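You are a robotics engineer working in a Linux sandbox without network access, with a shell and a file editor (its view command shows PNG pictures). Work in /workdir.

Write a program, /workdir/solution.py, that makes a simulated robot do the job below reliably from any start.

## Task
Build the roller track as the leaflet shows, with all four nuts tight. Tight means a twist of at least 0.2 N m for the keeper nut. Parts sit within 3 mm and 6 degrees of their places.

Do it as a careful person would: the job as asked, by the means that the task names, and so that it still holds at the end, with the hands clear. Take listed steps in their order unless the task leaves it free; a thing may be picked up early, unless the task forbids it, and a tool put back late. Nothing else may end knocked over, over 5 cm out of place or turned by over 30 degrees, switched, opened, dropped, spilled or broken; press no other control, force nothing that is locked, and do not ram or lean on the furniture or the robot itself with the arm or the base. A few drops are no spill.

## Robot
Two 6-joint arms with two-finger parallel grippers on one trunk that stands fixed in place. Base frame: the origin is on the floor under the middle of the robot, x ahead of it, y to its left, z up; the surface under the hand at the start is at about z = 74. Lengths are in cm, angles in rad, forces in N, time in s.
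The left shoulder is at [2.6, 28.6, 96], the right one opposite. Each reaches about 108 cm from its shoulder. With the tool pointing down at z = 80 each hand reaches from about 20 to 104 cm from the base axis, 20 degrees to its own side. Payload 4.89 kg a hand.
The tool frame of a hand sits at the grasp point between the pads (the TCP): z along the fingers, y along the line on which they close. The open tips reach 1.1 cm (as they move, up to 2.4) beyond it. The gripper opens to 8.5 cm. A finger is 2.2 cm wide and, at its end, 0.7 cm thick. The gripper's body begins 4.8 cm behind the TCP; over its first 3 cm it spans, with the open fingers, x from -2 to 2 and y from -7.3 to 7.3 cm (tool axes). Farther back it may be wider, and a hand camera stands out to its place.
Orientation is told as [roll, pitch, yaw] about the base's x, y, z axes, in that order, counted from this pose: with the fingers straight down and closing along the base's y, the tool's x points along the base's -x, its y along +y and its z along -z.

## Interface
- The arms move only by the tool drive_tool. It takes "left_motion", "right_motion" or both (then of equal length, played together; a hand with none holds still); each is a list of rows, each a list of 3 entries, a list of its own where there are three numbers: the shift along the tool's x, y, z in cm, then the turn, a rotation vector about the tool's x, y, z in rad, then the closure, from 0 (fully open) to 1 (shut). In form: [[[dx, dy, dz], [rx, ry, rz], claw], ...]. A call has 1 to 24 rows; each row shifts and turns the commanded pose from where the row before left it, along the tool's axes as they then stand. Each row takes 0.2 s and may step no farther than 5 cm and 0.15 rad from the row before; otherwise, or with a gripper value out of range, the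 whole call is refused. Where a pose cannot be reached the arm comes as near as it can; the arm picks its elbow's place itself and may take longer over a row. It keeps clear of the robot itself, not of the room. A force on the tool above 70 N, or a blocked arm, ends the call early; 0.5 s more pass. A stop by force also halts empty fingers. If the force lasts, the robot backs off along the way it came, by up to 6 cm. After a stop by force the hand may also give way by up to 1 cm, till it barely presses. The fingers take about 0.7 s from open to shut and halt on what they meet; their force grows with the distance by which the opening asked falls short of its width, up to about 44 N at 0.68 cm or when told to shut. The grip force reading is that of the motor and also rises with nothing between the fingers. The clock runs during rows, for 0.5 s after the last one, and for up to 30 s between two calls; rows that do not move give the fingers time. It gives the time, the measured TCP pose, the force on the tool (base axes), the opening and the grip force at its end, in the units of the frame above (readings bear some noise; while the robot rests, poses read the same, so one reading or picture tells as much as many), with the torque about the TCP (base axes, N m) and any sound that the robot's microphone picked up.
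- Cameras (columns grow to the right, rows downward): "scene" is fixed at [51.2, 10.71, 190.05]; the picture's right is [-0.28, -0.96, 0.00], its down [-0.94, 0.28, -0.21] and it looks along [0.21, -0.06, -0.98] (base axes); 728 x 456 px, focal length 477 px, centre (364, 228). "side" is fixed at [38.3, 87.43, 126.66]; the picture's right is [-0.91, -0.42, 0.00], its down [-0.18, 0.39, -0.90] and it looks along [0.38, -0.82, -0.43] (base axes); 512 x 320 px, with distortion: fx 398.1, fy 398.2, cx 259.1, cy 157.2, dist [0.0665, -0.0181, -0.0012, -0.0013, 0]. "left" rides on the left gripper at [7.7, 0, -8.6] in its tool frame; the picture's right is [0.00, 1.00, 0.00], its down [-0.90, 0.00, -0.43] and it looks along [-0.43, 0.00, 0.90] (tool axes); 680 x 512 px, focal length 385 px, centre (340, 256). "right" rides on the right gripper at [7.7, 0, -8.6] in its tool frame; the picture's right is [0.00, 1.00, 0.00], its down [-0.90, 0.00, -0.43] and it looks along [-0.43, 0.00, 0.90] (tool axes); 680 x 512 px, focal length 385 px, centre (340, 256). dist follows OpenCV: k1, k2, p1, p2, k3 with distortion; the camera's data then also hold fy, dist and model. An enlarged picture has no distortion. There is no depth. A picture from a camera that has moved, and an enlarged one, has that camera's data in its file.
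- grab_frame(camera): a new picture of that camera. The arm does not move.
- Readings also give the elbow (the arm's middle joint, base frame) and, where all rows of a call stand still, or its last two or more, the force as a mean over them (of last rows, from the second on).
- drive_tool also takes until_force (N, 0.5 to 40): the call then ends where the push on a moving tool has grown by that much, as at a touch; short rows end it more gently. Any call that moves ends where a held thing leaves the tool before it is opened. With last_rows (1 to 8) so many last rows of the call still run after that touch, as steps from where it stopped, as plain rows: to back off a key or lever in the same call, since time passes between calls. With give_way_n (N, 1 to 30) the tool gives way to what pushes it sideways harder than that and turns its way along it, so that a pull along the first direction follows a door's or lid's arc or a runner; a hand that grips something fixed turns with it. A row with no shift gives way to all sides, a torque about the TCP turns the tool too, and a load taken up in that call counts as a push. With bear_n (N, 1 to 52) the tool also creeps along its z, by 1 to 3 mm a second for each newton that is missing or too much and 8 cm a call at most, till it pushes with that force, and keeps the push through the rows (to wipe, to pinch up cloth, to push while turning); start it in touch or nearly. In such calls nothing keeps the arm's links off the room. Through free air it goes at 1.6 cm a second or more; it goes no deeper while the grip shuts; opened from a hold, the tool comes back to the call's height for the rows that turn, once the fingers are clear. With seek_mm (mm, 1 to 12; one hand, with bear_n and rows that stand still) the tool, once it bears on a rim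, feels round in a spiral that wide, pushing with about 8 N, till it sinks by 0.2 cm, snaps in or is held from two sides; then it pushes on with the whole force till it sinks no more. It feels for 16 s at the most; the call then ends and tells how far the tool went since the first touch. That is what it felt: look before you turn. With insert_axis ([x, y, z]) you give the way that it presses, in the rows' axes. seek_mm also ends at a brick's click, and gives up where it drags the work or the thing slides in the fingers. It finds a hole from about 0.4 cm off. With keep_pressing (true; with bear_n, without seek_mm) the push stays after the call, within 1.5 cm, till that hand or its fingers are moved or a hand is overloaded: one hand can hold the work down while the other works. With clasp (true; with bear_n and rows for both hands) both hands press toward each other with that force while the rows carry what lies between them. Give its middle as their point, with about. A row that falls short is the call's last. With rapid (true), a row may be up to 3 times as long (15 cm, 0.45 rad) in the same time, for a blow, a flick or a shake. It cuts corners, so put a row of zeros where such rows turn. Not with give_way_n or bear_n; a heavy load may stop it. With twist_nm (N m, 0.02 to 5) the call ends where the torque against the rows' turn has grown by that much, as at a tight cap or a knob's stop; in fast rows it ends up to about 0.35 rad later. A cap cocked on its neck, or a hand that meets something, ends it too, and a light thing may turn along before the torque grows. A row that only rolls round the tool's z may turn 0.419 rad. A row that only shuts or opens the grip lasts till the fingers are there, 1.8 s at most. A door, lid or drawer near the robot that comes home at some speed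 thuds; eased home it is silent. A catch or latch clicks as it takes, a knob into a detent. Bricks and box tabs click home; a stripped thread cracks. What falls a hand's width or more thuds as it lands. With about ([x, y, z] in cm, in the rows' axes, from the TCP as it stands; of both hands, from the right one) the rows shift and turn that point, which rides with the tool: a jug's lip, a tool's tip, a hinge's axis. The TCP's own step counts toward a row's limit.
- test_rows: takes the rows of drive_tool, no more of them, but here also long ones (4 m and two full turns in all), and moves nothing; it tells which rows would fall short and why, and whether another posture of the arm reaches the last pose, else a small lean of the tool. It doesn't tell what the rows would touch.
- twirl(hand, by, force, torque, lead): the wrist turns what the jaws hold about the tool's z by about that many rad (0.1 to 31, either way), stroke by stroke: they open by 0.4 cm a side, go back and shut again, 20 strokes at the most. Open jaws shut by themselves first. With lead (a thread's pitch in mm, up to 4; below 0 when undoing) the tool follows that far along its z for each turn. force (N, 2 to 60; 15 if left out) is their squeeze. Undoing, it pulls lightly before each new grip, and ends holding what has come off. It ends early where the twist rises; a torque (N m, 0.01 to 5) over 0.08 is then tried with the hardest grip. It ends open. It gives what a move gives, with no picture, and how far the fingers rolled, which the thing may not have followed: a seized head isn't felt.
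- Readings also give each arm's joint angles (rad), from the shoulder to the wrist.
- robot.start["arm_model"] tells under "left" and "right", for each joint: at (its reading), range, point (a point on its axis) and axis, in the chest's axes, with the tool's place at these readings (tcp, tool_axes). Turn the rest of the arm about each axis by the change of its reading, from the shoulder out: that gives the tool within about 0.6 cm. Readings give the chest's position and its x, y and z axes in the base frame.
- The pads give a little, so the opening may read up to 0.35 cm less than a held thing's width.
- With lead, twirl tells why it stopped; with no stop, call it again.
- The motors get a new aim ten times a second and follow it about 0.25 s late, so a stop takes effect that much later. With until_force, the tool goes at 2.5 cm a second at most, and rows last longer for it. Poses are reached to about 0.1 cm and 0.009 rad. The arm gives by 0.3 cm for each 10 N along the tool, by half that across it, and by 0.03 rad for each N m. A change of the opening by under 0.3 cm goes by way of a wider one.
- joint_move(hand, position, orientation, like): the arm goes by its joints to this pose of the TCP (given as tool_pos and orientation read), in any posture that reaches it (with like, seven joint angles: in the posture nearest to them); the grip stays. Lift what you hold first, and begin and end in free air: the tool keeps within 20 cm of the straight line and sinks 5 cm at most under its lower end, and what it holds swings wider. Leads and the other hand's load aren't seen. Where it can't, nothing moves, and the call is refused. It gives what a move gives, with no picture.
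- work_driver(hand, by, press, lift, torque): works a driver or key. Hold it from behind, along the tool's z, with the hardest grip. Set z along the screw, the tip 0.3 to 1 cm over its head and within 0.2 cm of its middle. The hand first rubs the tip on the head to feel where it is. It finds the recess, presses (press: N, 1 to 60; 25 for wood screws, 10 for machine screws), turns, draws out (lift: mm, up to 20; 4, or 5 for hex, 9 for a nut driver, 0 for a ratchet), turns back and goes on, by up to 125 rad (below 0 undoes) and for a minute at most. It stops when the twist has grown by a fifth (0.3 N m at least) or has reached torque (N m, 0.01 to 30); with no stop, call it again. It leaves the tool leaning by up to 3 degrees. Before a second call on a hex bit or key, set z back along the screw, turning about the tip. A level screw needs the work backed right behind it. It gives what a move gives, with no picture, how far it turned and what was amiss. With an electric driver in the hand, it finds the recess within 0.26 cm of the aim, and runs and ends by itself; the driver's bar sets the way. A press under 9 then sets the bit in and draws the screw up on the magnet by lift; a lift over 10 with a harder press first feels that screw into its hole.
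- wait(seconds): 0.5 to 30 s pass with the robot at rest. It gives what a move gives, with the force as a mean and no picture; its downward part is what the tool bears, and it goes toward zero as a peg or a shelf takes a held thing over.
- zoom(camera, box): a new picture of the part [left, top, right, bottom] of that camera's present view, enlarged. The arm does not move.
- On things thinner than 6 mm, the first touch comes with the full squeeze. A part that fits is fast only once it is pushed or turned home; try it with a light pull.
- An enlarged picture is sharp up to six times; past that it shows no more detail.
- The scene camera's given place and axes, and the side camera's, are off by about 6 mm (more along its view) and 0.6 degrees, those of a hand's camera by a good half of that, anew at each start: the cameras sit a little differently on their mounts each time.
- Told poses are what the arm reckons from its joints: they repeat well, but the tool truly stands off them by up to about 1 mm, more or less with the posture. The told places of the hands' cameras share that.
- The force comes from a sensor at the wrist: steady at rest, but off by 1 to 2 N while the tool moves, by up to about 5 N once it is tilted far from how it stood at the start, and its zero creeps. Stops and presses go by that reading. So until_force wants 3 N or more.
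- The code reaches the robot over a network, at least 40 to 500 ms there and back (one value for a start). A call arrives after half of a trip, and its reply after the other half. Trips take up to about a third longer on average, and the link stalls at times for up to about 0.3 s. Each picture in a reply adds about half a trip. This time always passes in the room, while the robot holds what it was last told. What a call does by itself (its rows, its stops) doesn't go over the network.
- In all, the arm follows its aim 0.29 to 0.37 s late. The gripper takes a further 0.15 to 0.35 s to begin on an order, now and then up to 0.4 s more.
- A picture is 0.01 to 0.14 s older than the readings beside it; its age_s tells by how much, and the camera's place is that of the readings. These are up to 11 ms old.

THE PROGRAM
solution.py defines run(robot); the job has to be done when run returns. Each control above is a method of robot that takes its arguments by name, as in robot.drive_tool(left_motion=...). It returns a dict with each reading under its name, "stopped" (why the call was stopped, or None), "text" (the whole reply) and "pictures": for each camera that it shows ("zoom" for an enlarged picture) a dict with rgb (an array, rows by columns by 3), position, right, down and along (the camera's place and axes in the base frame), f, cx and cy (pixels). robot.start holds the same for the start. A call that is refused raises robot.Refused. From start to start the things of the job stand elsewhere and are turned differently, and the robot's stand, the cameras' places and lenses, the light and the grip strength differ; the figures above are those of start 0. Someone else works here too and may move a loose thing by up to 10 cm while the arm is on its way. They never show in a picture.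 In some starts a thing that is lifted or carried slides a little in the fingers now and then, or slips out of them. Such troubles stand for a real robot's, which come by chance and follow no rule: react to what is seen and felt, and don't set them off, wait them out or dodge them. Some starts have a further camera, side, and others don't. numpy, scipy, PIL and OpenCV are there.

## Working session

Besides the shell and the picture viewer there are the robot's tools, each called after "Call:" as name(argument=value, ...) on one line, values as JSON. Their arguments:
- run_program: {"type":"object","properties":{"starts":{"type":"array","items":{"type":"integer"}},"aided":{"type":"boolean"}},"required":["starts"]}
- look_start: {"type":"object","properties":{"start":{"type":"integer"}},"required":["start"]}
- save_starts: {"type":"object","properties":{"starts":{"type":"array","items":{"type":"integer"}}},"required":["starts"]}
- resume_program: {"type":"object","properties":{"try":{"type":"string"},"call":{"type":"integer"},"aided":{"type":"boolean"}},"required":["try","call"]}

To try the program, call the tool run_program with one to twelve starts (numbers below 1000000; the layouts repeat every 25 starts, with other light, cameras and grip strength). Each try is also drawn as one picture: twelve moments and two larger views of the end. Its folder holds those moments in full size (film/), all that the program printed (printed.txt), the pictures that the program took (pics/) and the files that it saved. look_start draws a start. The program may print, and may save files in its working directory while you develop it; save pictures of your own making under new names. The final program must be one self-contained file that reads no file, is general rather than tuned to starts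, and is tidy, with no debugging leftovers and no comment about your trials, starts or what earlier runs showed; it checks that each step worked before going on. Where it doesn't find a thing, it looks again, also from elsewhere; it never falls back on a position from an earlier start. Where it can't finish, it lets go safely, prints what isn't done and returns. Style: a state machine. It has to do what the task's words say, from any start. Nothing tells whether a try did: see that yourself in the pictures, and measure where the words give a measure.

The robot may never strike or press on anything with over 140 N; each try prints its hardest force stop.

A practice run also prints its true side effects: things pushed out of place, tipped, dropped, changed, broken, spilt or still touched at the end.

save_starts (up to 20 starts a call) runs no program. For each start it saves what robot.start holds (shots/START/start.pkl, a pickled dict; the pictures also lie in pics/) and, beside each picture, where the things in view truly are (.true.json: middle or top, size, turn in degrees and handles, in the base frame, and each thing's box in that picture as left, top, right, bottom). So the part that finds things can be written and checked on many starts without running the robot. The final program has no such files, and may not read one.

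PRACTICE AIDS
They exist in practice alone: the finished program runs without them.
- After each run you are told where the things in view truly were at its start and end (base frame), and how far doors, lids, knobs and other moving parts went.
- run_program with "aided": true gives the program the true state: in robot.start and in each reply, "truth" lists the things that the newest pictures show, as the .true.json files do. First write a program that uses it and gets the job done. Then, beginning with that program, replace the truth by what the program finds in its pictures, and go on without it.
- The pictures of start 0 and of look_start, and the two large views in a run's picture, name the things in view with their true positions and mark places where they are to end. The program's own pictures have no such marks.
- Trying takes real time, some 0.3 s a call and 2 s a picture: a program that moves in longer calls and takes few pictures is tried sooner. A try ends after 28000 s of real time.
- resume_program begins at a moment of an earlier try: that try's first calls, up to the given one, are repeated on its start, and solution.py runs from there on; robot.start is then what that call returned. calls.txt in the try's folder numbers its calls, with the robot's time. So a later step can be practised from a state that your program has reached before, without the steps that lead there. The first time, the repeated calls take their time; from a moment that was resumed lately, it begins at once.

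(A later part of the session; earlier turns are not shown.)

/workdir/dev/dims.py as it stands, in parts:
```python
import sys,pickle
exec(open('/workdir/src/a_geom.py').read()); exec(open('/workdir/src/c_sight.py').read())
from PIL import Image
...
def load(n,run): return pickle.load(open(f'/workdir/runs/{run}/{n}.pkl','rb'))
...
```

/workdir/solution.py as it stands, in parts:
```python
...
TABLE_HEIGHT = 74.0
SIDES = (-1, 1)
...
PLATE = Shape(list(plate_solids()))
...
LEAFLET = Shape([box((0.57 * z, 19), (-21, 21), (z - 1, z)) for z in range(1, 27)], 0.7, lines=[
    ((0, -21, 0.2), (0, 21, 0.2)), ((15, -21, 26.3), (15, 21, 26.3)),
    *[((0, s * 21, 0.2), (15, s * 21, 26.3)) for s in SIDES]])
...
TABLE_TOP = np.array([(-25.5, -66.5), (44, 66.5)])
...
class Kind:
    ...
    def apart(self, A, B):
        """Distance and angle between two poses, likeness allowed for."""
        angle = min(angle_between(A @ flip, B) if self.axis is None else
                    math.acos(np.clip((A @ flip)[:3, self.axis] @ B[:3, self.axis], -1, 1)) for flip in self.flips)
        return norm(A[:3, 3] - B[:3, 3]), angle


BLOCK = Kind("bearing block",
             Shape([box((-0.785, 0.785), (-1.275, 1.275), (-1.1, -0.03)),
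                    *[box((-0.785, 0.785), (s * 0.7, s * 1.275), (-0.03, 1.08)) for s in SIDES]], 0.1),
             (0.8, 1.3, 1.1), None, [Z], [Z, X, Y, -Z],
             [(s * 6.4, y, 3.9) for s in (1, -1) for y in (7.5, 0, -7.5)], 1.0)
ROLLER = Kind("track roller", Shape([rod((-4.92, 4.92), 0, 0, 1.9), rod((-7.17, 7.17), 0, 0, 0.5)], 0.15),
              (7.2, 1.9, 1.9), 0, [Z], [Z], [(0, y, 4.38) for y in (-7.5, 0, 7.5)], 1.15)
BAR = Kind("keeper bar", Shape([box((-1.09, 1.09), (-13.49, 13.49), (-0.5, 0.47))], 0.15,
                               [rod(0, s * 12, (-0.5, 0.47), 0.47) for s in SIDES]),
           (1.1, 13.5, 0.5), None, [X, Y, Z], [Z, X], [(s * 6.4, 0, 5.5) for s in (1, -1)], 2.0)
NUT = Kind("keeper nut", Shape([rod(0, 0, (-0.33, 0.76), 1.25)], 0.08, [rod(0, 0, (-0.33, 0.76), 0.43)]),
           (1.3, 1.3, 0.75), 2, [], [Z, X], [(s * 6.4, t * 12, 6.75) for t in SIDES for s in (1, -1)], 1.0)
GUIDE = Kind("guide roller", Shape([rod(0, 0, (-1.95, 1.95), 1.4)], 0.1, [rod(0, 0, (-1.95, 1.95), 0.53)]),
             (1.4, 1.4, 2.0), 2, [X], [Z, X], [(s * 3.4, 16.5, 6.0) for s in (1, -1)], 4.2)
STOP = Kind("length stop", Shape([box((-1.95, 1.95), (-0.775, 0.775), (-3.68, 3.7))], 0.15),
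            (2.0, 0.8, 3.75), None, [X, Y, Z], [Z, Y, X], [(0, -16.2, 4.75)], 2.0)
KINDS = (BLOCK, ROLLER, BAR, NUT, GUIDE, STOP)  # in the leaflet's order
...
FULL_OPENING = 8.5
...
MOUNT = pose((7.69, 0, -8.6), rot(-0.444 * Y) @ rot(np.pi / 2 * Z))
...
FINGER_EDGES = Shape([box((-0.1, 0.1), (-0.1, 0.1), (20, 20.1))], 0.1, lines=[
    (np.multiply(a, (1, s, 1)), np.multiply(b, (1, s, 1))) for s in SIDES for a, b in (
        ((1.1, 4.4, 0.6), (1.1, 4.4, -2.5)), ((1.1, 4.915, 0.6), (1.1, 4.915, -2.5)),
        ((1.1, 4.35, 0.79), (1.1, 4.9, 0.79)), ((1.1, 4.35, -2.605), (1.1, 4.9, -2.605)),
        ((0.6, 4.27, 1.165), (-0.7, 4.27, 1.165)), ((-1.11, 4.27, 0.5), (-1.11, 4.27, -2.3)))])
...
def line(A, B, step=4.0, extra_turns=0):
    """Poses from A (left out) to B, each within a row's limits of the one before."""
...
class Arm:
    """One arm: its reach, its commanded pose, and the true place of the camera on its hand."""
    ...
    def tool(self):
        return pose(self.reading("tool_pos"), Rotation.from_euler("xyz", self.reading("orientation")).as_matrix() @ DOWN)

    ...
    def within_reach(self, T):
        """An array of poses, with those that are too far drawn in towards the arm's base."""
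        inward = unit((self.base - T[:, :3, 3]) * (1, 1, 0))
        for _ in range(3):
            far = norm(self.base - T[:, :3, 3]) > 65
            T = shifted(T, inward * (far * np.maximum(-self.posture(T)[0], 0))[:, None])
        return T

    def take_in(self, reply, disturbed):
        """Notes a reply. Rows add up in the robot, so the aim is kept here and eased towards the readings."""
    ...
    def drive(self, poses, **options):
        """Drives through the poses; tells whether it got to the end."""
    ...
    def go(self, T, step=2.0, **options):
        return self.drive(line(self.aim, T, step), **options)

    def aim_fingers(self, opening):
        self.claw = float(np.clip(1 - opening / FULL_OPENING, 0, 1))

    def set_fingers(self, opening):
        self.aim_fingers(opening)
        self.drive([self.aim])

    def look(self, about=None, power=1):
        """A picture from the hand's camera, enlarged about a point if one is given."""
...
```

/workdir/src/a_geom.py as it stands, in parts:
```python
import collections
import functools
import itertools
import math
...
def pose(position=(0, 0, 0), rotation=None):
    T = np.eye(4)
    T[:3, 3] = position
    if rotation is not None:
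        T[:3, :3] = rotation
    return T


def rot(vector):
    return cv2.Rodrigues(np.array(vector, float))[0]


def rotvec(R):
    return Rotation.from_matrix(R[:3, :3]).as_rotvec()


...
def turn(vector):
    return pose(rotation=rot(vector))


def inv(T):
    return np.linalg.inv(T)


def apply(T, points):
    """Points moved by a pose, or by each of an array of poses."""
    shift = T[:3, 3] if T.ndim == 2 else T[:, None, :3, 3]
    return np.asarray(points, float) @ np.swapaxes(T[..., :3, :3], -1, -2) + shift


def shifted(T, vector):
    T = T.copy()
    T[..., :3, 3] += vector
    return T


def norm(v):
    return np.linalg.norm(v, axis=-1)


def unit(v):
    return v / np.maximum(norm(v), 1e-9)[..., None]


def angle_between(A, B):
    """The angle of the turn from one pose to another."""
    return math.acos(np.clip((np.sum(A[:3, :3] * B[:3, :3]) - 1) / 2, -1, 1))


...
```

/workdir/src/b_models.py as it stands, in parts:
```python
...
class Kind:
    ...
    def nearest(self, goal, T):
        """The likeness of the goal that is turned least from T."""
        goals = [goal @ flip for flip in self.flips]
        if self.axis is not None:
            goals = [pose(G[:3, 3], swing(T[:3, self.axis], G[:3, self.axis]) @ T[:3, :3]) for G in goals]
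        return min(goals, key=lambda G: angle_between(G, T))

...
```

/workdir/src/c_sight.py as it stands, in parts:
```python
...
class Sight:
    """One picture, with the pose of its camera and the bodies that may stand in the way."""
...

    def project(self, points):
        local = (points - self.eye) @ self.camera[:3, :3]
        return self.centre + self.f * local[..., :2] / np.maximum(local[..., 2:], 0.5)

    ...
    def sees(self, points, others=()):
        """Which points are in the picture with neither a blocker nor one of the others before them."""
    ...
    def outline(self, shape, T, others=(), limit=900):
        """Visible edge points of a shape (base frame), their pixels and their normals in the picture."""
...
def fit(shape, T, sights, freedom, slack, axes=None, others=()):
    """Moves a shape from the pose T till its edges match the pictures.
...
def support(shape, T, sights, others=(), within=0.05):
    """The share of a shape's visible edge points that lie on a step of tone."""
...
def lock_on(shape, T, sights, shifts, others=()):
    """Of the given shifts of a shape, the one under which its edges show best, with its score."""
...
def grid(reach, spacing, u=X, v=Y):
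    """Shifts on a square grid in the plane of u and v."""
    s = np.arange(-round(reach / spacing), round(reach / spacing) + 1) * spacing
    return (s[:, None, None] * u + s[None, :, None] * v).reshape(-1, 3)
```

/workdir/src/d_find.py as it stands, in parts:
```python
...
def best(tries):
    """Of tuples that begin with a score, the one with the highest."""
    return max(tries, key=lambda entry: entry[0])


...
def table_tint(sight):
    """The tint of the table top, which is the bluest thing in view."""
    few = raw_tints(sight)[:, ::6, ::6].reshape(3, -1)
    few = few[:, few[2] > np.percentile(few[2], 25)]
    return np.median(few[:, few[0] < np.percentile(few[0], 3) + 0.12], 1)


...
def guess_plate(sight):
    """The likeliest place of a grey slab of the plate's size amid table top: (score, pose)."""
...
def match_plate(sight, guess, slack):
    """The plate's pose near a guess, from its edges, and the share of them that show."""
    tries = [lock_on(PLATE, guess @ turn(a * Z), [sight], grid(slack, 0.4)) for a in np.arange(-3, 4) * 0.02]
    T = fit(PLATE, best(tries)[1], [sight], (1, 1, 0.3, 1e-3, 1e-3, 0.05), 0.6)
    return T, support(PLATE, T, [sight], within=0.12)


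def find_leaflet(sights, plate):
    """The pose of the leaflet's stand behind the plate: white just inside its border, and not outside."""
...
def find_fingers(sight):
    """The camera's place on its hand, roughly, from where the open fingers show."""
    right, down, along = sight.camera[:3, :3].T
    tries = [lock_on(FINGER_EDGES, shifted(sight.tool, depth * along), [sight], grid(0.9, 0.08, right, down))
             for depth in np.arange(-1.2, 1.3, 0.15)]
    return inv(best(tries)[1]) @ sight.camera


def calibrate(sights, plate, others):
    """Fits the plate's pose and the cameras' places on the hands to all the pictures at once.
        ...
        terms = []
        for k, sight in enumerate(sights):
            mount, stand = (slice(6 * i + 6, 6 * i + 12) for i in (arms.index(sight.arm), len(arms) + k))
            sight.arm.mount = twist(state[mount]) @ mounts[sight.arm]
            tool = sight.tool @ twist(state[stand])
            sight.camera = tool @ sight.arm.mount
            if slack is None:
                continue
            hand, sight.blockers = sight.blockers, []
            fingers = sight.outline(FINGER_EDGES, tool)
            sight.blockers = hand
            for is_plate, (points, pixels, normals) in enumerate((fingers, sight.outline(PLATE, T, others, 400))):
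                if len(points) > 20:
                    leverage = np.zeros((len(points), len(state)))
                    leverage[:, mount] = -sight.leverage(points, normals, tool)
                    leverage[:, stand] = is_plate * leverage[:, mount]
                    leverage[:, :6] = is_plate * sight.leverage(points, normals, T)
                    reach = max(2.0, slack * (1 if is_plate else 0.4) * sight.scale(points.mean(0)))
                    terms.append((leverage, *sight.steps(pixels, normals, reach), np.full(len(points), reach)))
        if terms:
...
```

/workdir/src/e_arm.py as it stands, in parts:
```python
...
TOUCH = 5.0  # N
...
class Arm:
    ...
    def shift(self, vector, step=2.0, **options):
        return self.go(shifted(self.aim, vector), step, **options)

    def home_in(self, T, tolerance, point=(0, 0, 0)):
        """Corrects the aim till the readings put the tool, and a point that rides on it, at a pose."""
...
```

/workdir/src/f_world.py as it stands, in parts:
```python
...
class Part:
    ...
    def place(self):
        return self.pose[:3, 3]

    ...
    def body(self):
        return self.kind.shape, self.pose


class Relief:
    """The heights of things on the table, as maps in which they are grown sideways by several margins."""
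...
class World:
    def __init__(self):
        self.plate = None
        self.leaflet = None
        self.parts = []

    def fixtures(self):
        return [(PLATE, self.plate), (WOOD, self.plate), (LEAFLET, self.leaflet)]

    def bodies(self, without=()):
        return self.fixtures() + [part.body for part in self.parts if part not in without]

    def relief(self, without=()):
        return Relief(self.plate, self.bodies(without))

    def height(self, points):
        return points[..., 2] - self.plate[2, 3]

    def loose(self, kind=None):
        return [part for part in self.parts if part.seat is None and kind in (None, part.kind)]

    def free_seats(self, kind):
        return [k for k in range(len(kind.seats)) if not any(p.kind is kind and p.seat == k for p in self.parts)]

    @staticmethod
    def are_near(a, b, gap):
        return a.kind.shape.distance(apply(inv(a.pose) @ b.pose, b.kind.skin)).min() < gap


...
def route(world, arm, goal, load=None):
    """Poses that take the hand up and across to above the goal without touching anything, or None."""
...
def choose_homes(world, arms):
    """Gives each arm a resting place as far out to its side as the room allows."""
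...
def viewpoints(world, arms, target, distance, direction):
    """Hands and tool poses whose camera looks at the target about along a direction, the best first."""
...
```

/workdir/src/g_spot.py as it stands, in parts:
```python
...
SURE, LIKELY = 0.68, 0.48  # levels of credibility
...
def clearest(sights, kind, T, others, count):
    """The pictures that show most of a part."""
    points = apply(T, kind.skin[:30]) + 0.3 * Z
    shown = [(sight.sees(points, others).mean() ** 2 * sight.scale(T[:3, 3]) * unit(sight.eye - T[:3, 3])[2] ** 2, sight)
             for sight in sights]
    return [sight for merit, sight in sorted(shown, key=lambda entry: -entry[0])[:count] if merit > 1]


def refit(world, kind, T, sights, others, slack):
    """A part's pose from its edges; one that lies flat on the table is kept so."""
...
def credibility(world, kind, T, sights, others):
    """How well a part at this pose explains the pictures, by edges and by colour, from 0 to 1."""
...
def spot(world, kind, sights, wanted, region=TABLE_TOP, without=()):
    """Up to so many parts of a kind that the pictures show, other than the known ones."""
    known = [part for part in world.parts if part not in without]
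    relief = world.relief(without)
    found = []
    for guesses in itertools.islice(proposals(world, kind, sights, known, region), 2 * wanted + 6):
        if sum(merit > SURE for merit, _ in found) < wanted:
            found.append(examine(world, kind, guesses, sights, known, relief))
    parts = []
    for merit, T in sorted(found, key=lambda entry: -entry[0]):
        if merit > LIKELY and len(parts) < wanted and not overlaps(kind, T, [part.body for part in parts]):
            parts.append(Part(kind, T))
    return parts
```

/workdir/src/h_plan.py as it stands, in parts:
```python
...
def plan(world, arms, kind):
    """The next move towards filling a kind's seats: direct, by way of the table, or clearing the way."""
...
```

```bash
cd /workdir; python - <<'EOF'
s=open('src/g_spot.py').read()
s=s.replace('''    relief = world.relief(without)
    found = []
''','''    relief = Relief(world.plate, [body for body in world.bodies(without) if body[0] is not LEAFLET])
    found = []
''')
s=s.replace('''            parts.append(Part(kind, T))
    return parts
''','''            parts.append(Part(kind, T))
    return parts


def around(world, place, reach):
    """The region of the table about a place."""
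    return np.clip(apply(inv(world.plate), place)[:2] + np.array([[-reach], [reach]]), *TABLE_TOP)


def recognise(world, part, sights):
    """Finds a loose part again, where it was or near by; tells whether it did."""
    kind, others = part.kind, world.bodies([part])
    views = clearest(sights, kind, part.pose, others, 3)
    tries = [refit(world, kind, part.pose, views, others, 0.35)]
    merits = [credibility(world, kind, tries[0], views, others) + 0.05]
    if merits[0] < SURE + 0.1:
        for found in spot(world, kind, sights, 1, around(world, part.place, 10 + kind.half.max()), [part]):
            tries.append(found.pose)
            merits.append(credibility(world, kind, found.pose, clearest(sights, kind, found.pose, others, 3), others))
    merit, part.pose = best(zip(merits, tries))
    return merit > LIKELY


def review(world, sights, region):
    """Brings the loose parts in a region up to date with new pictures."""
    for part in world.loose():
        points, others = apply(part.pose, part.kind.skin[:60]), world.bodies([part])
        near = (abs(apply(inv(world.plate), part.place)[:2] - region.mean(0)) < np.diff(region, axis=0) / 2).all()
        views = [sight for sight in sights if sight.sees(points + 0.3 * Z, others).mean() > 0.7]
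        if near and views and not recognise(world, part, views):
            world.parts.remove(part)
    for kind in (BAR, STOP, ROLLER, BLOCK, GUIDE, NUT):
        if world.missing(kind):
            world.parts += spot(world, kind, sights, world.missing(kind), region)


def fit_held(kind, hold, sight, others):
    """The pose of a part between the fingers, where it may have slid or turned, and its support."""
    expected, axes = sight.tool @ inv(hold), sight.tool[:3, :3]
    steady = fit(kind.shape, expected, [sight], (0.2, 0.1, 0.05, 0.01, 0.01, 0.03), 0.2, axes, others)
    pads = shifted(sight.tool, 1.5 * axes[:, 2])
    tries = [lock_on(kind.shape, pads @ turn(angle * Y) @ inv(pads) @ expected, [sight],
                     grid(1.2, 0.1, axes[:, 0], axes[:, 2]), others) for angle in np.arange(-8, 9) * 0.05]
    starts = [steady] + [T for _, T in sorted(tries, key=lambda entry: -entry[0])[:2]]
    slid = [fit(kind.shape, T, [sight], (0.5, 0.1, 0.5, 0.02, 0.1, 0.03), 0.2, axes, others) for T in starts]
    return best([(support(kind.shape, T, [sight], others, 0.03) + 0.04 * (T is steady), T) for T in (steady, *slid)])
''')
open('src/g_spot.py','w').write(s)
s=open('src/f_world.py').read()
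s=s.replace('''    @staticmethod
    def are_near''','''    def missing(self, kind):
        return len(kind.seats) - sum(part.kind is kind for part in self.parts)

    @staticmethod
    def are_near''')
open('src/f_world.py','w').write(s)
EOF
cat > src/i_job.py <<'EOF'


# ----------------------------------------------------------------------------------------------
# The job, as a state machine.
# ----------------------------------------------------------------------------------------------

HOVER = 0.35  # how far above its entry a part is lined up
PITCH, TIGHT = 1.25, 0.4  # the studs' pitch in mm, and the torque for the nuts in N m
MOST_MOVES, MOST_SEARCHES = 70, 4


def backward(tool):
    """The way out of a grip: as nearly up as the pads allow."""
    return unit(Z - tool[2, 1] * tool[:3, 1])


class Job:
    """Each state is a method that returns the next state. Between moves, the hands are at cruising height."""

    def __init__(self, robot):
        readings = dict(robot.start)
        self.robot, self.readings = robot, readings
        self.arms = [Arm(robot, readings, side) for side in ("right", "left")]
        self.world = World()
        self.scene = None
        self.move = None
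        self.hold = None  # the tool's pose in the frame of the part that is being moved
        self.hint = None  # where to look first for something that has gone astray
        self.moves = self.searches = 0

    def run(self):
        state = self.locate
        while state:
            state = state()

    # Helpers

    def note(self, text):
        print(f"{self.readings['clock']:6.0f} s  {text}")

    def park(self, arm):
        if norm(arm.tool[:3, 3] - arm.home[:3, 3]) > 3:
            arm.drive(route(self.world, arm, arm.home) or [arm.aim])

    def travel(self, arm, goal, load=None):
        """Takes a hand to cruising height above a pose, with the other arm out of the way."""
        poses = route(self.world, arm, goal, load)
        if poses is None:
            return False
        for other in self.arms:
            if other is not arm:
                self.park(other)
        return arm.drive(poses)

    def view(self, arms, target, distance, direction):
        """A list with a picture of a point of the table, or an empty one if no hand gets there."""
        world = self.world
        for arm, T in viewpoints(world, arms, apply(world.plate, target), distance, world.plate[:3, :3] @ direction)[:6]:
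            arm.aim_fingers(FULL_OPENING)
            if self.travel(arm, T):
                return [arm.look()]
        return []

    def scan(self, sides, offset=0):
        """Pictures of the halves of the table."""
        sights = []
        for side in sides:
            for x, y in ((-12, 24), (-12, 47), (11, 47), (11, 24), (15, 0), (-15, 0))[:6 if side < 0 else 4]:
                sights += self.view(self.arms[::-side], (x + offset, side * y - offset, 0), 31, np.array([0.1 * offset, 0, -1]))
        return sights

    def is_holding(self):
        return -0.6 < self.move.arm.opening - self.move.width < 0.25

    def withdraw(self):
        """Opens the fingers a little and takes them up to cruising height."""
        arm = self.move.arm
        if arm.claw == 1:
            arm.set_fingers(max(self.move.width, arm.opening) + 2 * RELEASE_SWEEP)
        out = arm.within_reach(shifted(arm.aim, 2.5 * backward(arm.aim))[None])[0]
        arm.go(out, 1.0)
        self.travel(arm, arm.aim)

    def setback(self, text, is_lost=False):
        """Ends a move that went wrong, and has the place looked at again."""
        part = self.move.part
        self.note(f"{part.kind.name}: {text}")
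        part.failures += 1
        self.hint = part.place
        if is_lost and part in self.world.parts:
            self.world.parts.remove(part)
        self.withdraw()
        return self.search

    # States

    def locate(self):
        """Finds the plate and the leaflet roughly, in the scene picture."""
        world, picture = self.world, self.robot.start["pictures"]["scene"]
        self.scene = Sight(picture, pose(picture["position"], np.transpose([picture[k] for k in ("right", "down", "along")])))
        plate, shown = match_plate(self.scene, guess_plate(self.scene)[1], 2.5)
        world.plate = pose((*plate[:2, 3], TABLE_HEIGHT), plate[:3, :3])
        self.scene.camera = world.plate @ inv(plate) @ self.scene.camera
        world.leaflet = find_leaflet([self.scene], world.plate)
        choose_homes(world, self.arms)
        return self.survey

    def survey(self):
        """Looks over the whole table from close by, calibrates the hands' cameras and finds the parts."""
        world, sights, close = self.world, [], []
        for arm in self.arms:
            sights += self.scan([arm.outward])
            for angle in (-1.3, 0.3, 1.9):
                direction = rot(-arm.outward * angle * Z) @ (0.4, 0, -1)
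                close += self.view([arm], (0, 4 * arm.outward, 2), 26, direction)
        sights += close
        for arm in self.arms:
            own = [sight for sight in sights if sight.arm is arm] or [arm.look()]
            arm.tint = np.median([table_tint(sight) for sight in own], 0)
            arm.mount = pose(np.median([find_fingers(sight)[:3, 3] for sight in own[:4]], 0), MOUNT[:3, :3])
            for sight in own:
                sight.camera = sight.tool @ arm.mount
        rough = best([match_plate(sight, world.plate, 3.0)[::-1] for sight in close])[1]
        plate = calibrate(sights, rough, [(LEAFLET, world.leaflet)])
        self.scene.camera = plate @ inv(world.plate) @ self.scene.camera
        world.plate = plate
        world.leaflet = find_leaflet([self.scene, *sights], plate)
        review(world, sights, TABLE_TOP)
        self.note(f"found {len(world.parts)} parts")
        return self.choose

    def choose(self):
        """Picks the next move, in the leaflet's order."""
        world = self.world
        kind = next((kind for kind in KINDS if world.free_seats(kind)), None)
        if kind is None:
            return self.finish
        self.moves += 1
        if self.moves > MOST_MOVES:
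            return self.finish
        self.move = plan(world, self.arms, kind) if world.loose(kind) else None
        if self.move is None:
            self.searches += 1
            return self.search if self.searches <= MOST_SEARCHES else self.finish
        self.hold = inv(self.move.part.pose) @ self.move.pick
        return self.approach

    def search(self):
        """Looks about the place of a mishap, or else over the whole table, from new angles."""
        world = self.world
        if self.hint is None:
            review(world, self.scan(SIDES, 3 * (-1) ** self.searches * (self.searches // 2)), TABLE_TOP)
        else:
            target = apply(inv(world.plate), self.hint) * (1, 1, 0)
            arms = sorted(self.arms, key=lambda arm: arm is not self.move.arm)
            sights = [sight for direction in ((0.1, -0.35, -1), (0.1, 0.35, -1))
                      for sight in self.view(arms, target, 30, np.array(direction))]
            review(world, sights, around(world, self.hint, 25))
        self.hint = None
        return self.choose

    def approach(self):
        """Brings the hand above the part and looks whether it's still there."""
        world, move = self.world, self.move
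        arm, part, before = move.arm, move.part, move.part.pose
        arm.aim_fingers(move.width + 2 * (PICK_SWEEP + (0, 0, 0.2, 0.6)[move.room]))
        if not self.travel(arm, shifted(move.pick, 3 * backward(move.pick))):
            return self.setback("no way to it")
        if not recognise(world, part, [arm.look()]):
            part.pose = before
            return self.setback("not where it was", is_lost=True)
        distance, angle = part.kind.apart(before, part.pose)
        part.pose = part.kind.nearest(part.pose, before)
        return self.grip if distance < 0.3 and angle < 0.1 else self.choose

    def grip(self):
        arm, part = self.move.arm, self.move.part
        pick = part.pose @ self.hold
        above = arm.within_reach(shifted(pick, 3 * backward(pick))[None])[0]
        arm.drive([*line(arm.aim, above), *line(above, pick, 1.0)], until_force=TOUCH)
        if norm(arm.tool[:3, 3] - pick[:3, 3]) > 0.3:
            return self.setback("something is in the fingers' way")
        arm.home_in(pick, 0.07)
        self.hold = inv(part.pose) @ arm.tool
        arm.set_fingers(0)
        if not self.is_holding():
            return self.setback("missed it")
        self.hold[:3, 3] -= (self.hold[:3, 3] @ self.hold[:3, 1]) * self.hold[:3, 1]
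        self.world.parts.remove(part)
        return self.carry

    def carry(self):
        move = self.move
        arm, part = move.arm, move.part
        goal = move.goal @ inv(inv(part.pose) @ move.pick) @ self.hold if False else move.goal
        arrived = self.travel(arm, goal, apply(inv(self.hold), part.kind.shape.corners[::3]))
        part.pose = arm.tool @ inv(self.hold)
        if not self.is_holding():
            return self.setback("it slipped out", is_lost=True)
        if not arrived:
            self.note("carry stopped: " + str(self.readings["stopped"]))
        return self.set_down if move.seat is None else self.line_up

    def set_down(self):
        """Lowers the part till the table takes it."""
        move = self.move
        arm, part = move.arm, move.part
        arm.go(shifted(move.goal, -0.4 * Z), 1.0, until_force=TOUCH)
        part.pose = arm.tool @ inv(self.hold)
        if not self.is_holding():
            return self.setback("it slipped out", is_lost=True)
        self.withdraw()
        self.world.parts.append(part)
        if not recognise(self.world, part, [arm.look()]):
            return self.setback("not where it was put", is_lost=True)
        self.note(f"{part.kind.name} set down on the table")
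        return self.choose

    def seat_in_view(self):
        """Looks at the held part and at its seat; gives the tool pose that would put it there."""
        world, move = self.world, self.move
        arm, part, kind = move.arm, move.part, move.part.kind
        sight = arm.look()
        _, part.pose = fit_held(kind, self.hold, sight, world.bodies())
        self.hold = inv(part.pose) @ arm.tool
        others = [part.body for part in (part, *world.parts)]
        plate = fit(PLATE, world.plate, [sight], (0.2, 0.2, 0.1, 0.003, 0.003, 0.005), 0.25, None, others)
        return kind.nearest(plate @ kind.seats[move.seat], move.goal @ inv(self.hold)) @ self.hold

    def line_up(self):
        """Brings the part just above its seat, by sight."""
        arm, kind = self.move.arm, self.move.part.kind
        self.goal = self.move.goal
        for _ in range(4):
            if not self.is_holding():
                return self.setback("it slipped out", is_lost=True)
            self.goal = self.seat_in_view()
            above = shifted(self.goal, (kind.entry + HOVER) * Z)
            if norm(above[:3, 3] - arm.tool[:3, 3]) < 0.35 and angle_between(above, arm.tool) < 0.03:
                break
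            arm.go(above, 1.0, until_force=TOUCH)
        arm.home_in(above, 0.03, apply(inv(self.hold), kind.half * Y))
        return self.screw if kind is NUT else self.insert

    def height_left(self):
        return self.move.arm.tool[2, 3] - self.goal[2, 3]

    def insert(self):
        """Slides the part home; where it lands on a rim, it feels for the hole."""
        arm, kind = self.move.arm, self.move.part.kind
        arm.shift(-(self.height_left() + 0.25) * Z, 0.5, until_force=TOUCH)
        if self.height_left() > 0.2 and self.is_holding():
            self.note(f"seek at {self.height_left():.2f}")
            arm.drive([arm.aim] * 2, bear_n=10, seek_mm=4, insert_axis=(-arm.aim[2, :3]).tolist())
        if not self.is_holding():
            return self.setback("it slipped out", is_lost=True)
        if self.height_left() > 0.2:
            self.note(f"not in: {self.height_left():.2f}")
            arm.shift((kind.entry + HOVER - self.height_left()) * Z, 1.0)
            self.move.part.failures += 1
            if self.move.part.failures < 4:
                return self.line_up
        return self.confirm

    def screw(self):
        arm = self.move.arm
        arm.shift(-(self.height_left() + 0.25) * Z, 0.3, until_force=TOUCH)
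        self.note(f"nut touches at {self.height_left():.2f}")
        for _ in range(4):
            reply = self.robot.twirl(hand=arm.side, by=25, torque=TIGHT, lead=PITCH)
            arm.take_in(reply, True)
            self.note(f"left {self.height_left():.2f} " + reply["text"][:400])
            if reply["stopped"]:
                break
        return self.confirm

    def confirm(self):
        """Lets go, and looks whether the part sits in its place."""
        world, move = self.world, self.move
        part, kind = move.part, move.part.kind
        self.withdraw()
        sight, others = move.arm.look(), world.bodies()
        seat = world.plate @ kind.seats[move.seat]
        part.pose = fit(kind.shape, seat, [sight], (0.1, 0.1, 0.3, 0.03, 0.03, 0.03), 0.25, world.plate[:3, :3], others)
        distance, angle = kind.apart(seat, part.pose)
        merit = support(kind.shape, part.pose, [sight], others)
        self.note(f"{kind.name} {move.seat}: {distance:.2f} {angle:.3f} {merit:.2f}")
        if distance > 0.3 or angle > 0.1 or merit < 0.4:
            return self.setback("not in its place", is_lost=True)
        part.pose, part.seat = seat, move.seat
        world.parts.append(part)
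        self.searches = 0
        return self.choose

    def finish(self):
        for arm in self.arms:
            self.park(arm)
        for kind in KINDS:
            if self.world.free_seats(kind):
                print(f"Not done: {len(self.world.free_seats(kind))} of the {kind.name}s are not in place.")


def run(robot):
    Job(robot).run()
EOF
cat > dev/trace.py <<'EOF'


# ---- development wrapper ----
import pickle, time, os, traceback
_LOG = open('trace.txt', 'w')
def _f(v, n=2): return np.round(np.asarray(v, float), n).tolist()
def log(*a):
    print(*a, file=_LOG); _LOG.flush()
class _Spy:
    def __init__(s, robot): s.r = robot; s.n = 0; s.start = robot.start; s.Refused = robot.Refused
    def __getattr__(s, name):
        fn = getattr(s.r, name)
        def call(**k):
            s.n += 1
            r = fn(**k)
            if name in ('grab_frame', 'zoom'):
                log(f'  #{s.n} {name} {k}'); return r
            side = k.get('hand') or ('left' if 'left_motion' in k else 'right')
            rows = k.get(side + '_motion', [])
            o = {a: (b if a != 'insert_axis' and a != 'about' else _f(b)) for a, b in k.items() if 'motion' not in a}
            extra = {a: b for a, b in r.items() if not a.startswith(('left_', 'right_', 'chest')) and a not in ('clock', 'stopped', 'text', 'pictures', 'truth')}
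            log(f"  #{s.n} {name} {side[0]} rows {len(rows)} claw {round(rows[-1][2], 2) if rows else ''} {o} t={r.get('clock')} pos {r.get(side + '_tool_pos')} F {r.get(side + '_ft_force')} M {r.get(side + '_torque')} op {r.get(side + '_opening')} {r['stopped'] or ''} {extra or ''}")
            return r
        return call
_looks = []
_look = Arm.look
def _look2(self):
    s = _look(self)
    _looks.append((self.robot.n, self.side, s.tool, self.mount, self.tint, self.opening, s.f, s.centre)); s.n = self.robot.n
    return s
Arm.look = _look2
_held = fit_held
def fit_held(kind, hold, sight, others):
    m, T = _held(kind, hold, sight, others)
    E = sight.tool @ inv(hold); R = sight.tool[:3, :3]
    log('    held', kind.name, round(m, 2), 'shift', _f(R.T @ (T[:3, 3] - E[:3, 3]), 3), 'turn', _f(R.T @ rotvec(T @ inv(E)), 3))
    _events.append(('held', sight.n, kind.name, T, E))
    return m, T
_events = []
_rec = recognise
def recognise(world, part, sights):
    b = part.pose; ok = _rec(world, part, sights); o = world.bodies([part])
    log('    recognise', part.kind.name, ok, _f(part.place), 'moved', _f(part.kind.apart(b, part.pose), 3), 'merit', round(credibility(world, part.kind, part.pose, clearest(sights, part.kind, part.pose, o, 3), o), 2))
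    _events.append(('rec', sights[0].n, part.kind.name, part.pose, b))
    return ok
_home = Arm.home_in
def _home2(self, T, *a):
    e0 = T[:3, 3] - self.tool[:3, 3]; r = _home(self, T, *a)
    log('    home_in', _f(e0, 3), '->', _f(T[:3, 3] - self.tool[:3, 3], 3), _f(rotvec(T @ inv(self.tool)), 4)); return r
Arm.home_in = _home2
def _note(self, text):
    log(f"* {self.readings['clock']:.0f} {text}")
Job.note = _note
def _dump(job):
    w = job.world
    return dict(plate=w.plate, leaflet=w.leaflet, parts=[(p.kind.name, p.pose, p.seat, p.failures) for p in w.parts], arms=[(a.side, a.mount, a.tint, a.home, a.keep_off, a.claw) for a in job.arms], hold=job.hold,
                move=job.move and (job.move.arm.side, job.move.part.kind.name, job.move.part.pose, *job.move[3:]), goal=getattr(job, 'goal', None))
def _restore(job, d):
    K = {k.name: k for k in KINDS}; w = job.world
    w.plate, w.leaflet = d['plate'], d['leaflet']
    for name, T, seat, failures in d['parts']:
        p = Part(K[name], T); p.seat = seat; p.failures = failures; w.parts.append(p)
    for a, v in zip(job.arms, d['arms']): _, a.mount, a.tint, a.home, a.keep_off, a.claw = v
    job.hold, job.goal = d['hold'], d['goal']
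    if d['move']:
        side, name, T, *rest = d['move']
        part = next((p for p in w.parts if p.kind.name == name and np.allclose(p.pose, T)), None) or Part(K[name], T)
        job.move = Move(0, next(a for a in job.arms if a.side == side), part, *rest)
RESUME = None
STOP_AT = None
def run(robot):
    spy = _Spy(robot); states = []
    if RESUME:
        past = pickle.load(open(f'/workdir/runs/{RESUME[0]}/states.pkl', 'rb'))
        name, d = [(name, d) for n, name, d in past['states'] if n == RESUME[1]][0]
        spy.start = {**past['start'], **{k: v for k, v in robot.start.items() if k != 'pictures'}}; spy.n = RESUME[1]
    job = Job(spy); state = job.locate
    if RESUME:
        _restore(job, d); state = getattr(job, name)
    try:
        while state:
            m = job.move
            log(f'[{spy.n}] {state.__name__}' + (f' {m.part.kind.name} {_f(m.part.place, 1)} -> {m.seat} {m.arm.side} cost {m.cost:.1f} w {m.width} room {m.room} tilt {math.degrees(math.acos(min(1, -m.pick[2, 2]))):.0f}/{math.degrees(math.acos(min(1, -m.goal[2, 2]))):.0f} hold {_f(job.hold[:3, 3])}' if state.__name__ == 'approach' else ''))
            states.append((spy.n, state.__name__, _dump(job)))
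            if STOP_AT and STOP_AT(job, state.__name__): break
            state = state()
    except Exception:
        log(traceback.format_exc()); print(traceback.format_exc()[-600:])
    pickle.dump(dict(states=states, looks=_looks, events=_events, start={k: v for k, v in spy.start.items()}), open('states.pkl', 'wb'))
    print('clock', job.readings['clock'], 'calls', spy.n, 'placed', sum(p.seat is not None for p in job.world.parts))
EOF
cat > build.sh <<'EOF'
#!/bin/bash
# build.sh [final | extra python line...]
cd /workdir
if [ "$1" = final ]; then cat src/*.py > solution.py; else cat src/*.py dev/trace.py > solution.py; for l in "$@"; do echo "$l" >> solution.py; done; fi
python -c "import ast;ast.parse(open('solution.py').read())" && wc -l solution.py
EOF
chmod +x build.sh; sed -i 's/            hand, sight.blockers = sight.blockers, \[\]/XXX/' /dev/null; python - <<'EOF'
s=open('/workdir/src/d_find.py').read()
s=s.replace('''    right, down, along = sight.camera[:3, :3].T
    tries = [lock_on(FINGER_EDGES, shifted(sight.tool, depth * along), [sight], grid''','''    right, down, along = sight.camera[:3, :3].T
    tries = [lock_on(FINGER_EDGES, shifted(sight.tool, depth * along), [sight.bare()], grid''')
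s=s.replace('''            hand, sight.blockers = sight.blockers, []
            fingers = sight.outline(FINGER_EDGES, tool)
            sight.blockers = hand
''','''            fingers = sight.bare().outline(FINGER_EDGES, tool)
''')
open('/workdir/src/d_find.py','w').write(s)
s=open('/workdir/src/c_sight.py').read()
s=s.replace('''    def project(self, points):''','''    def bare(self):
        """The same picture, with nothing taken to stand in the way."""
        twin = copy.copy(self)
        twin.blockers = []
        return twin

    def project(self, points):''')
open('/workdir/src/c_sight.py','w').write(s)
s=open('/workdir/src/a_geom.py').read()
s=s.replace("import functools\n","import copy\nimport functools\n")
open('/workdir/src/a_geom.py','w').write(s)
s=open('/workdir/src/i_job.py').read()
s=s.replace('''        goal = move.goal @ inv(inv(part.pose) @ move.pick) @ self.hold if False else move.goal
        arrived = self.travel(arm, goal,''','''        arrived = self.travel(arm, move.goal,''')
open('/workdir/src/i_job.py','w').write(s)
EOF
./build.sh
```

```text
1705 solution.py
sed: couldn't edit /dev/null: not a regular file
```

Call:
run_program(starts=[0,1])

```text
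start 0: the program ran to its end; ended at 625 s after 312 calls; force stops 0; side effects: none; picture: runs/007_start0/film.png
truly, at the start (base frame, cm): bearing block middle [83.3, -38.3, 75.1], turned -164.0 degrees; bearing block middle [69.1, -29.4, 75.1], turned -44.0 degrees; bearing block middle [89.8, -23.5, 75.1], turned -9.0 degrees; bearing block middle [70.7, -38.3, 75.1], turned -17.0 degrees; bearing block middle [77.9, -46.4, 75.1], turned 50.0 degrees; bearing block middle [89.2, -36.6, 75.1], turned 63.0 degrees; track roller middle [73.1, 14.2, 75.9], turned 168.0 degrees; track roller middle [86.5, 32.9, 76.7], turned -90.0 degrees; track roller middle [84.5, 44.6, 75.9], turned -107.0 degrees; keeper bar middle [66.7, -7.4, 74.5], turned -62.0 degrees; guide roller middle [70.6, 26.2, 76.0], turned 70.0 degrees; keeper bar middle [97.4, -8.0, 74.5], turned -99.0 degrees; guide roller middle [62.6, 13.7, 76.0], turned 169.0 degrees; length stop middle [75.6, -29.2, 77.7], turned -175.0 degrees; keeper nut middle [80.3, -28.7, 74.8], turned -48.0 degrees; keeper nut middle [84.4, -23.2, 74.8], turned 75.0 degrees
truly, at the end (base frame, cm): bearing block middle [91.4, -7.5, 77.9], turned -89.0 degrees; bearing block middle [91.4, 7.5, 77.9], turned -91.0 degrees; bearing block middle [78.6, 0.0, 77.9], turned 90.0 degrees; bearing block middle [78.6, -7.5, 77.9], turned -90.0 degrees; bearing block middle [78.6, 7.5, 77.9], turned 90.0 degrees; bearing block middle [91.4, 0.0, 77.9], turned 91.0 degrees; track roller middle [85.0, -7.5, 78.4], turned 90.0 degrees; track roller middle [85.0, 0.0, 78.4], turned -90.0 degrees; track roller middle [85.1, 7.5, 78.4], turned -90.0 degrees; keeper bar middle [91.4, 0.0, 79.5], turned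 90.0 degrees; guide roller middle [70.6, 26.2, 76.0], turned 70.0 degrees; keeper bar middle [97.4, -8.0, 74.5], turned -99.0 degrees; guide roller middle [62.6, 13.7, 76.0], turned 169.0 degrees; length stop middle [75.6, -29.2, 77.7], turned -175.0 degrees; keeper nut middle [80.3, -28.7, 74.8], turned -48.0 degrees; keeper nut middle [84.4, -23.2, 74.8], turned 75.0 degrees
Not done: 1 of the keeper bars are not in place.
Not done: 4 of the keeper nuts are not in place.
Not done: 2 of the guide rollers are not in place.
Not done: 1 of the length stops are not in place.
clock 625.1 calls 312 placed 10

start 1: the program ran to its end; ended at 1328 s after 384 calls; force stops 0; side effects: none; picture: runs/007_start1/film.png
truly, at the start (base frame, cm): bearing block middle [84.1, -39.8, 75.1], turned 131.0 degrees; bearing block middle [100.6, -17.0, 75.1], turned -163.0 degrees; bearing block middle [80.1, -32.2, 75.1], turned -114.0 degrees; bearing block middle [65.1, -29.3, 75.1], turned -23.0 degrees; bearing block middle [77.3, -54.7, 75.1], turned -83.0 degrees; bearing block middle [93.4, -39.4, 75.1], turned 16.0 degrees; track roller middle [82.9, 24.3, 76.7], turned -74.0 degrees; track roller middle [98.9, 8.4, 75.9], turned -12.0 degrees; track roller middle [72.7, 19.1, 75.9], turned -79.0 degrees; keeper bar middle [62.8, -10.7, 74.5], turned -90.0 degrees; guide roller middle [67.6, 21.7, 76.0], turned 122.0 degrees; keeper bar middle [69.6, -3.6, 74.5], turned -97.0 degrees; guide roller middle [82.7, 46.1, 76.0], turned -148.0 degrees; length stop middle [74.7, -34.6, 77.7], turned -179.0 degrees; keeper nut middle [73.3, -41.7, 74.8], turned -2.0 degrees; keeper nut middle [68.4, -45.1, 74.8], turned 126.0 degrees
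truly, at the end (base frame, cm): bearing block middle [91.4, -5.0, 77.9], turned 90.0 degrees; bearing block middle [91.4, -12.5, 77.9], turned -90.0 degrees; bearing block middle [78.6, -5.0, 77.9], turned -90.0 degrees; bearing block middle [91.4, 2.5, 77.9], turned 90.0 degrees; bearing block middle [78.6, -12.5, 77.9], turned -90.0 degrees; bearing block middle [78.6, 2.5, 77.9], turned 90.0 degrees; track roller middle [84.9, -12.5, 78.4], turned -90.0 degrees; track roller middle [84.9, -5.1, 78.4], turned 90.0 degrees; track roller middle [85.1, 2.5, 78.4], turned -90.0 degrees; keeper bar middle [78.7, -5.1, 79.5], turned -90.0 degrees; guide roller middle [88.4, 11.5, 80.0], turned 32.0 degrees; keeper bar middle [91.4, -4.9, 79.5], turned -90.0 degrees; guide roller middle [81.6, 11.5, 80.0], turned 107.0 degrees; length stop middle [85.0, -21.2, 78.7], turned -90.0 degrees; keeper nut middle [91.4, -17.0, 80.7], turned -106.0 degrees; keeper nut middle [78.6, 7.0, 80.7], turned -153.0 degrees
clock 1328.3 calls 384 placed 18
```

View /workdir/runs/007_start1/film.png

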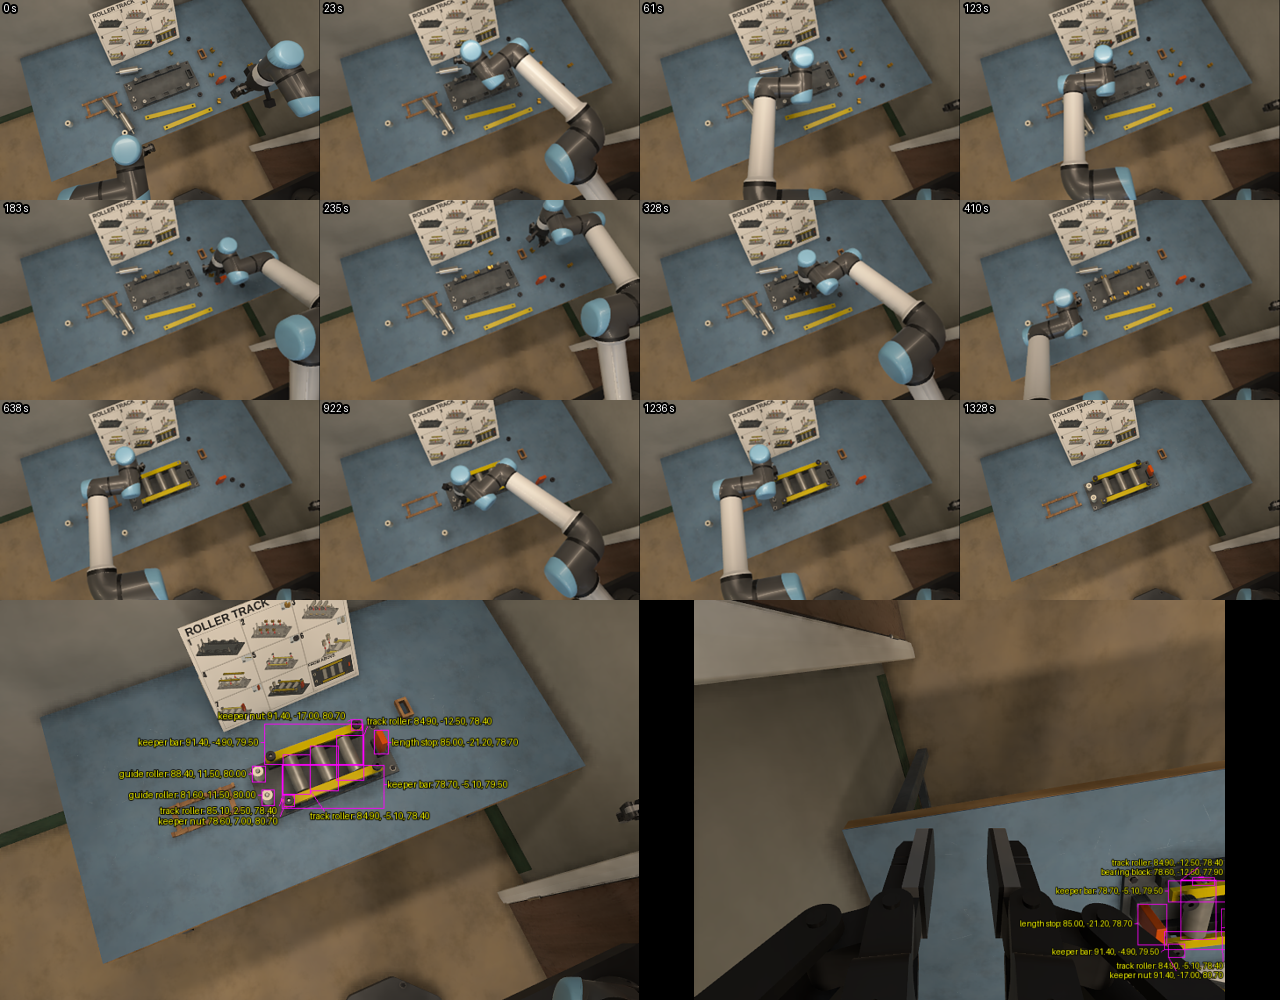

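```bash
cd /workdir; grep -E "^\*|approach|search" runs/007_start1/trace.txt | cut -c1-560; echo; grep -E "^\*|approach|search" runs/007_start0/trace.txt | tail -22 | cut -c1-200
```

```text
* 72 found 18 parts
[34] approach bearing block [65.1, -29.3, 75.1] -> 5 left cost 3.4 w 2.6 room 3 tilt 8/8 hold [0.33, 0.0, 2.52]
* 135 bearing block 5: 0.20 0.022 0.65
[51] approach bearing block [84.1, -39.8, 75.0] -> 4 right cost 2.4 w 2.6 room 3 tilt 7/8 hold [-0.33, -0.0, 2.52]
* 174 bearing block 4: 0.24 0.032 0.64
[70] approach bearing block [80.1, -32.2, 75.1] -> 3 right cost 1.9 w 2.6 room 3 tilt 0/0 hold [0.0, -0.0, 2.39]
* 196 seek at 0.60
* 214 bearing block 3: 0.38 0.025 0.63
* 214 bearing block: not in its place
[87] search
[91] approach bearing block [93.4, -39.4, 75.1] -> 2 right cost 1.9 w 2.6 room 3 tilt 0/0 hold [-0.0, 0.0, 2.39]
* 264 bearing block 2: 0.23 0.024 0.68
[108] approach bearing block [77.2, -54.7, 75.1] -> 0 right cost 1.8 w 2.6 room 3 tilt 0/0 hold [-0.0, 0.0, 2.39]
* 300 bearing block 0: 0.24 0.038 0.74
[127] approach bearing block [91.1, -12.3, 79.0] -> 1 right cost 1.7 w 2.6 room 3 tilt 7/0 hold [-0.0, 0.0, 2.39]
[129] approach bearing block [91.1, -12.5, 78.8] -> 1 right cost 2.0 w 2.6 room 3 tilt 13/0 hold [0.0, -0.0, 2.39]
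[131] approach bearing block [91.2, -12.5, 78.4] -> 1 right cost 2.1 w 2.6 room 3 tilt 6/7 hold [0.33, -0.0, 2.52]
* 333 bearing block 1: 0.22 0.044 0.72
[148] approach bearing block [100.6, -17.0, 75.1] -> 3 right cost 4.0 w 1.6 room 3 tilt 15/15 hold [-0.0, 0.71, 2.64]
* 360 bearing block 3: 0.04 0.020 0.93
[161] approach track roller [72.6, 19.1, 75.9] -> 2 left cost 1.4 w 3.8 room 3 tilt 0/0 hold [0.0, -0.0, 1.77]
* 398 track roller 2: 0.17 0.022 0.69
[177] approach track roller [82.8, 24.3, 76.6] -> 0 left cost 2.9 w 3.8 room 3 tilt 8/10 hold [-1.19, -0.0, 1.46]
* 430 track roller 0: 0.06 0.010 0.78
[193] approach track roller [98.8, 8.3, 75.9] -> 1 left cost 3.5 w 3.8 room 3 tilt 19/8 hold [0.19, 0.45, 1.39]
* 467 track roller 1: 0.11 0.001 0.74
[211] approach keeper bar [69.6, -3.7, 74.5] -> 1 right cost 3.6 w 2.2 room 3 tilt 7/7 hold [0.0, 4.03, 2.13]
* 505 keeper bar 1: 0.13 0.011 0.97
[230] approach keeper bar [62.8, -10.7, 74.5] -> 0 right cost 2.5 w 2.2 room 3 tilt 0/0 hold [0.0, 3.75, 2.03]
* 536 keeper bar 0: 0.19 0.009 0.99
[248] approach keeper nut [72.3, -21.7, 74.7] -> 3 left cost 3.2 w 2.6 room 3 tilt 8/8 hold [-0.24, 0.14, 2.07]
* 570 nut touches at 0.74
* 638 left 0.11 clock: 637.5
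* 702 left -0.12 clock: 701.6
* 752 left -0.23 clock: 751.7
* 757 keeper nut 3: 0.03 0.005 0.95
[269] approach keeper nut [68.3, -45.1, 74.7] -> 1 right cost 2.4 w 2.6 room 3 tilt 0/0 hold [0.0, -0.0, 1.94]
* 790 nut touches at 0.76
* 858 left 0.36 clock: 857.5
* 922 left 0.05 clock: 922.1
* 949 left 0.03 clock: 949.2
* 954 keeper nut 1: 0.03 0.012 0.83
[291] approach keeper nut [73.3, -41.7, 74.7] -> 2 right cost 2.3 w 2.6 room 3 tilt 0/0 hold [0.0, 0.0, 1.94]
* 980 nut touches at 0.73
* 1048 left 0.46 clock: 1047.6
* 1113 left 0.15 clock: 1113.0
* 1151 left 0.02 clock: 1151.0
* 1156 keeper nut 2: 0.02 0.013 0.87
[309] approach keeper nut [105.3, -30.1, 74.7] -> 0 right cost 4.9 w 2.6 room 3 tilt 23/23 hold [-0.86, 0.0, 2.07]
* 1181 nut touches at 0.74
* 1203 left 1.71 clock: 1202.6
* 1207 keeper nut 0: 0.18 0.034 0.50
[327] approach guide roller [67.6, 21.7, 76.0] -> 1 left cost 1.7 w 2.8 room 3 tilt 0/0 hold [0.0, 0.0, 1.67]
* 1247 guide roller 1: 0.05 0.004 0.82
[346] approach guide roller [82.7, 46.1, 76.0] -> 0 left cost 1.8 w 2.8 room 3 tilt 0/0 hold [0.0, 0.0, 1.67]
* 1282 guide roller 0: 0.03 0.000 0.84
[364] approach length stop [74.7, -34.5, 77.7] -> 0 right cost -0.2 w 1.6 room 3 tilt 0/0 hold [-0.0, 0.0, 0.73]
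* 1314 seek at 1.87
* 1324 length stop 0: 0.13 0.005 0.91

[81] approach bearing block [83.3, -38.3, 75.1] -> 3 right cost 2.6 w 2.6 room 3 tilt 8/8 hold [0.33, 0.0, 2.52]
* 213 seek at 0.99
* 236 bearing block 3: 0.19 0.026 0.69
[99] approach bearing block [77.9, -46.4, 75.1] -> 2 right cost 1.9 w 2.6 room 3 tilt 0/0 hold [0.0, 0.0, 2.39]
* 267 bearing block 2: 0.18 0.033 0.73
[117] approach bearing block [70.8, -38.3, 75.1] -> 0 right cost 1.8 w 2.6 room 3 tilt 0/0 hold [0.0, -0.0, 2.39]
* 291 seek at 0.93
* 302 bearing block 0: 0.18 0.032 0.67
[136] approach bearing block [83.8, -29.2, 75.1] -> 1 right cost 2.2 w 1.6 room 3 tilt 0/0 hold [-0.0, 0.0, 2.43]
* 330 bearing block 1: 0.08 0.014 0.86
[153] approach track roller [73.1, 14.2, 75.8] -> 0 right cost 1.7 w 3.8 room 3 tilt 0/0 hold [2.0, -0.0, 1.77]
* 361 track roller 0: 0.04 0.009 0.74
[170] approach track roller [86.5, 32.9, 76.6] -> 1 left cost 1.4 w 3.8 room 3 tilt 0/0 hold [0.0, -0.0, 1.07]
* 398 track roller 1: 0.07 0.009 0.78
[188] approach track roller [84.5, 44.6, 75.8] -> 2 left cost 1.9 w 3.8 room 3 tilt 6/0 hold [0.0, -0.19, 1.76]
* 427 track roller 2: 0.15 0.011 0.69
[205] approach keeper bar [66.7, -7.4, 74.5] -> 1 right cost 4.6 w 2.2 room 3 tilt 15/15 hold [0.0, 4.34, 2.19]
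* 459 keeper bar 1: 0.09 0.010 0.94
[220] search
[241] search
[264] search
[288] search
```

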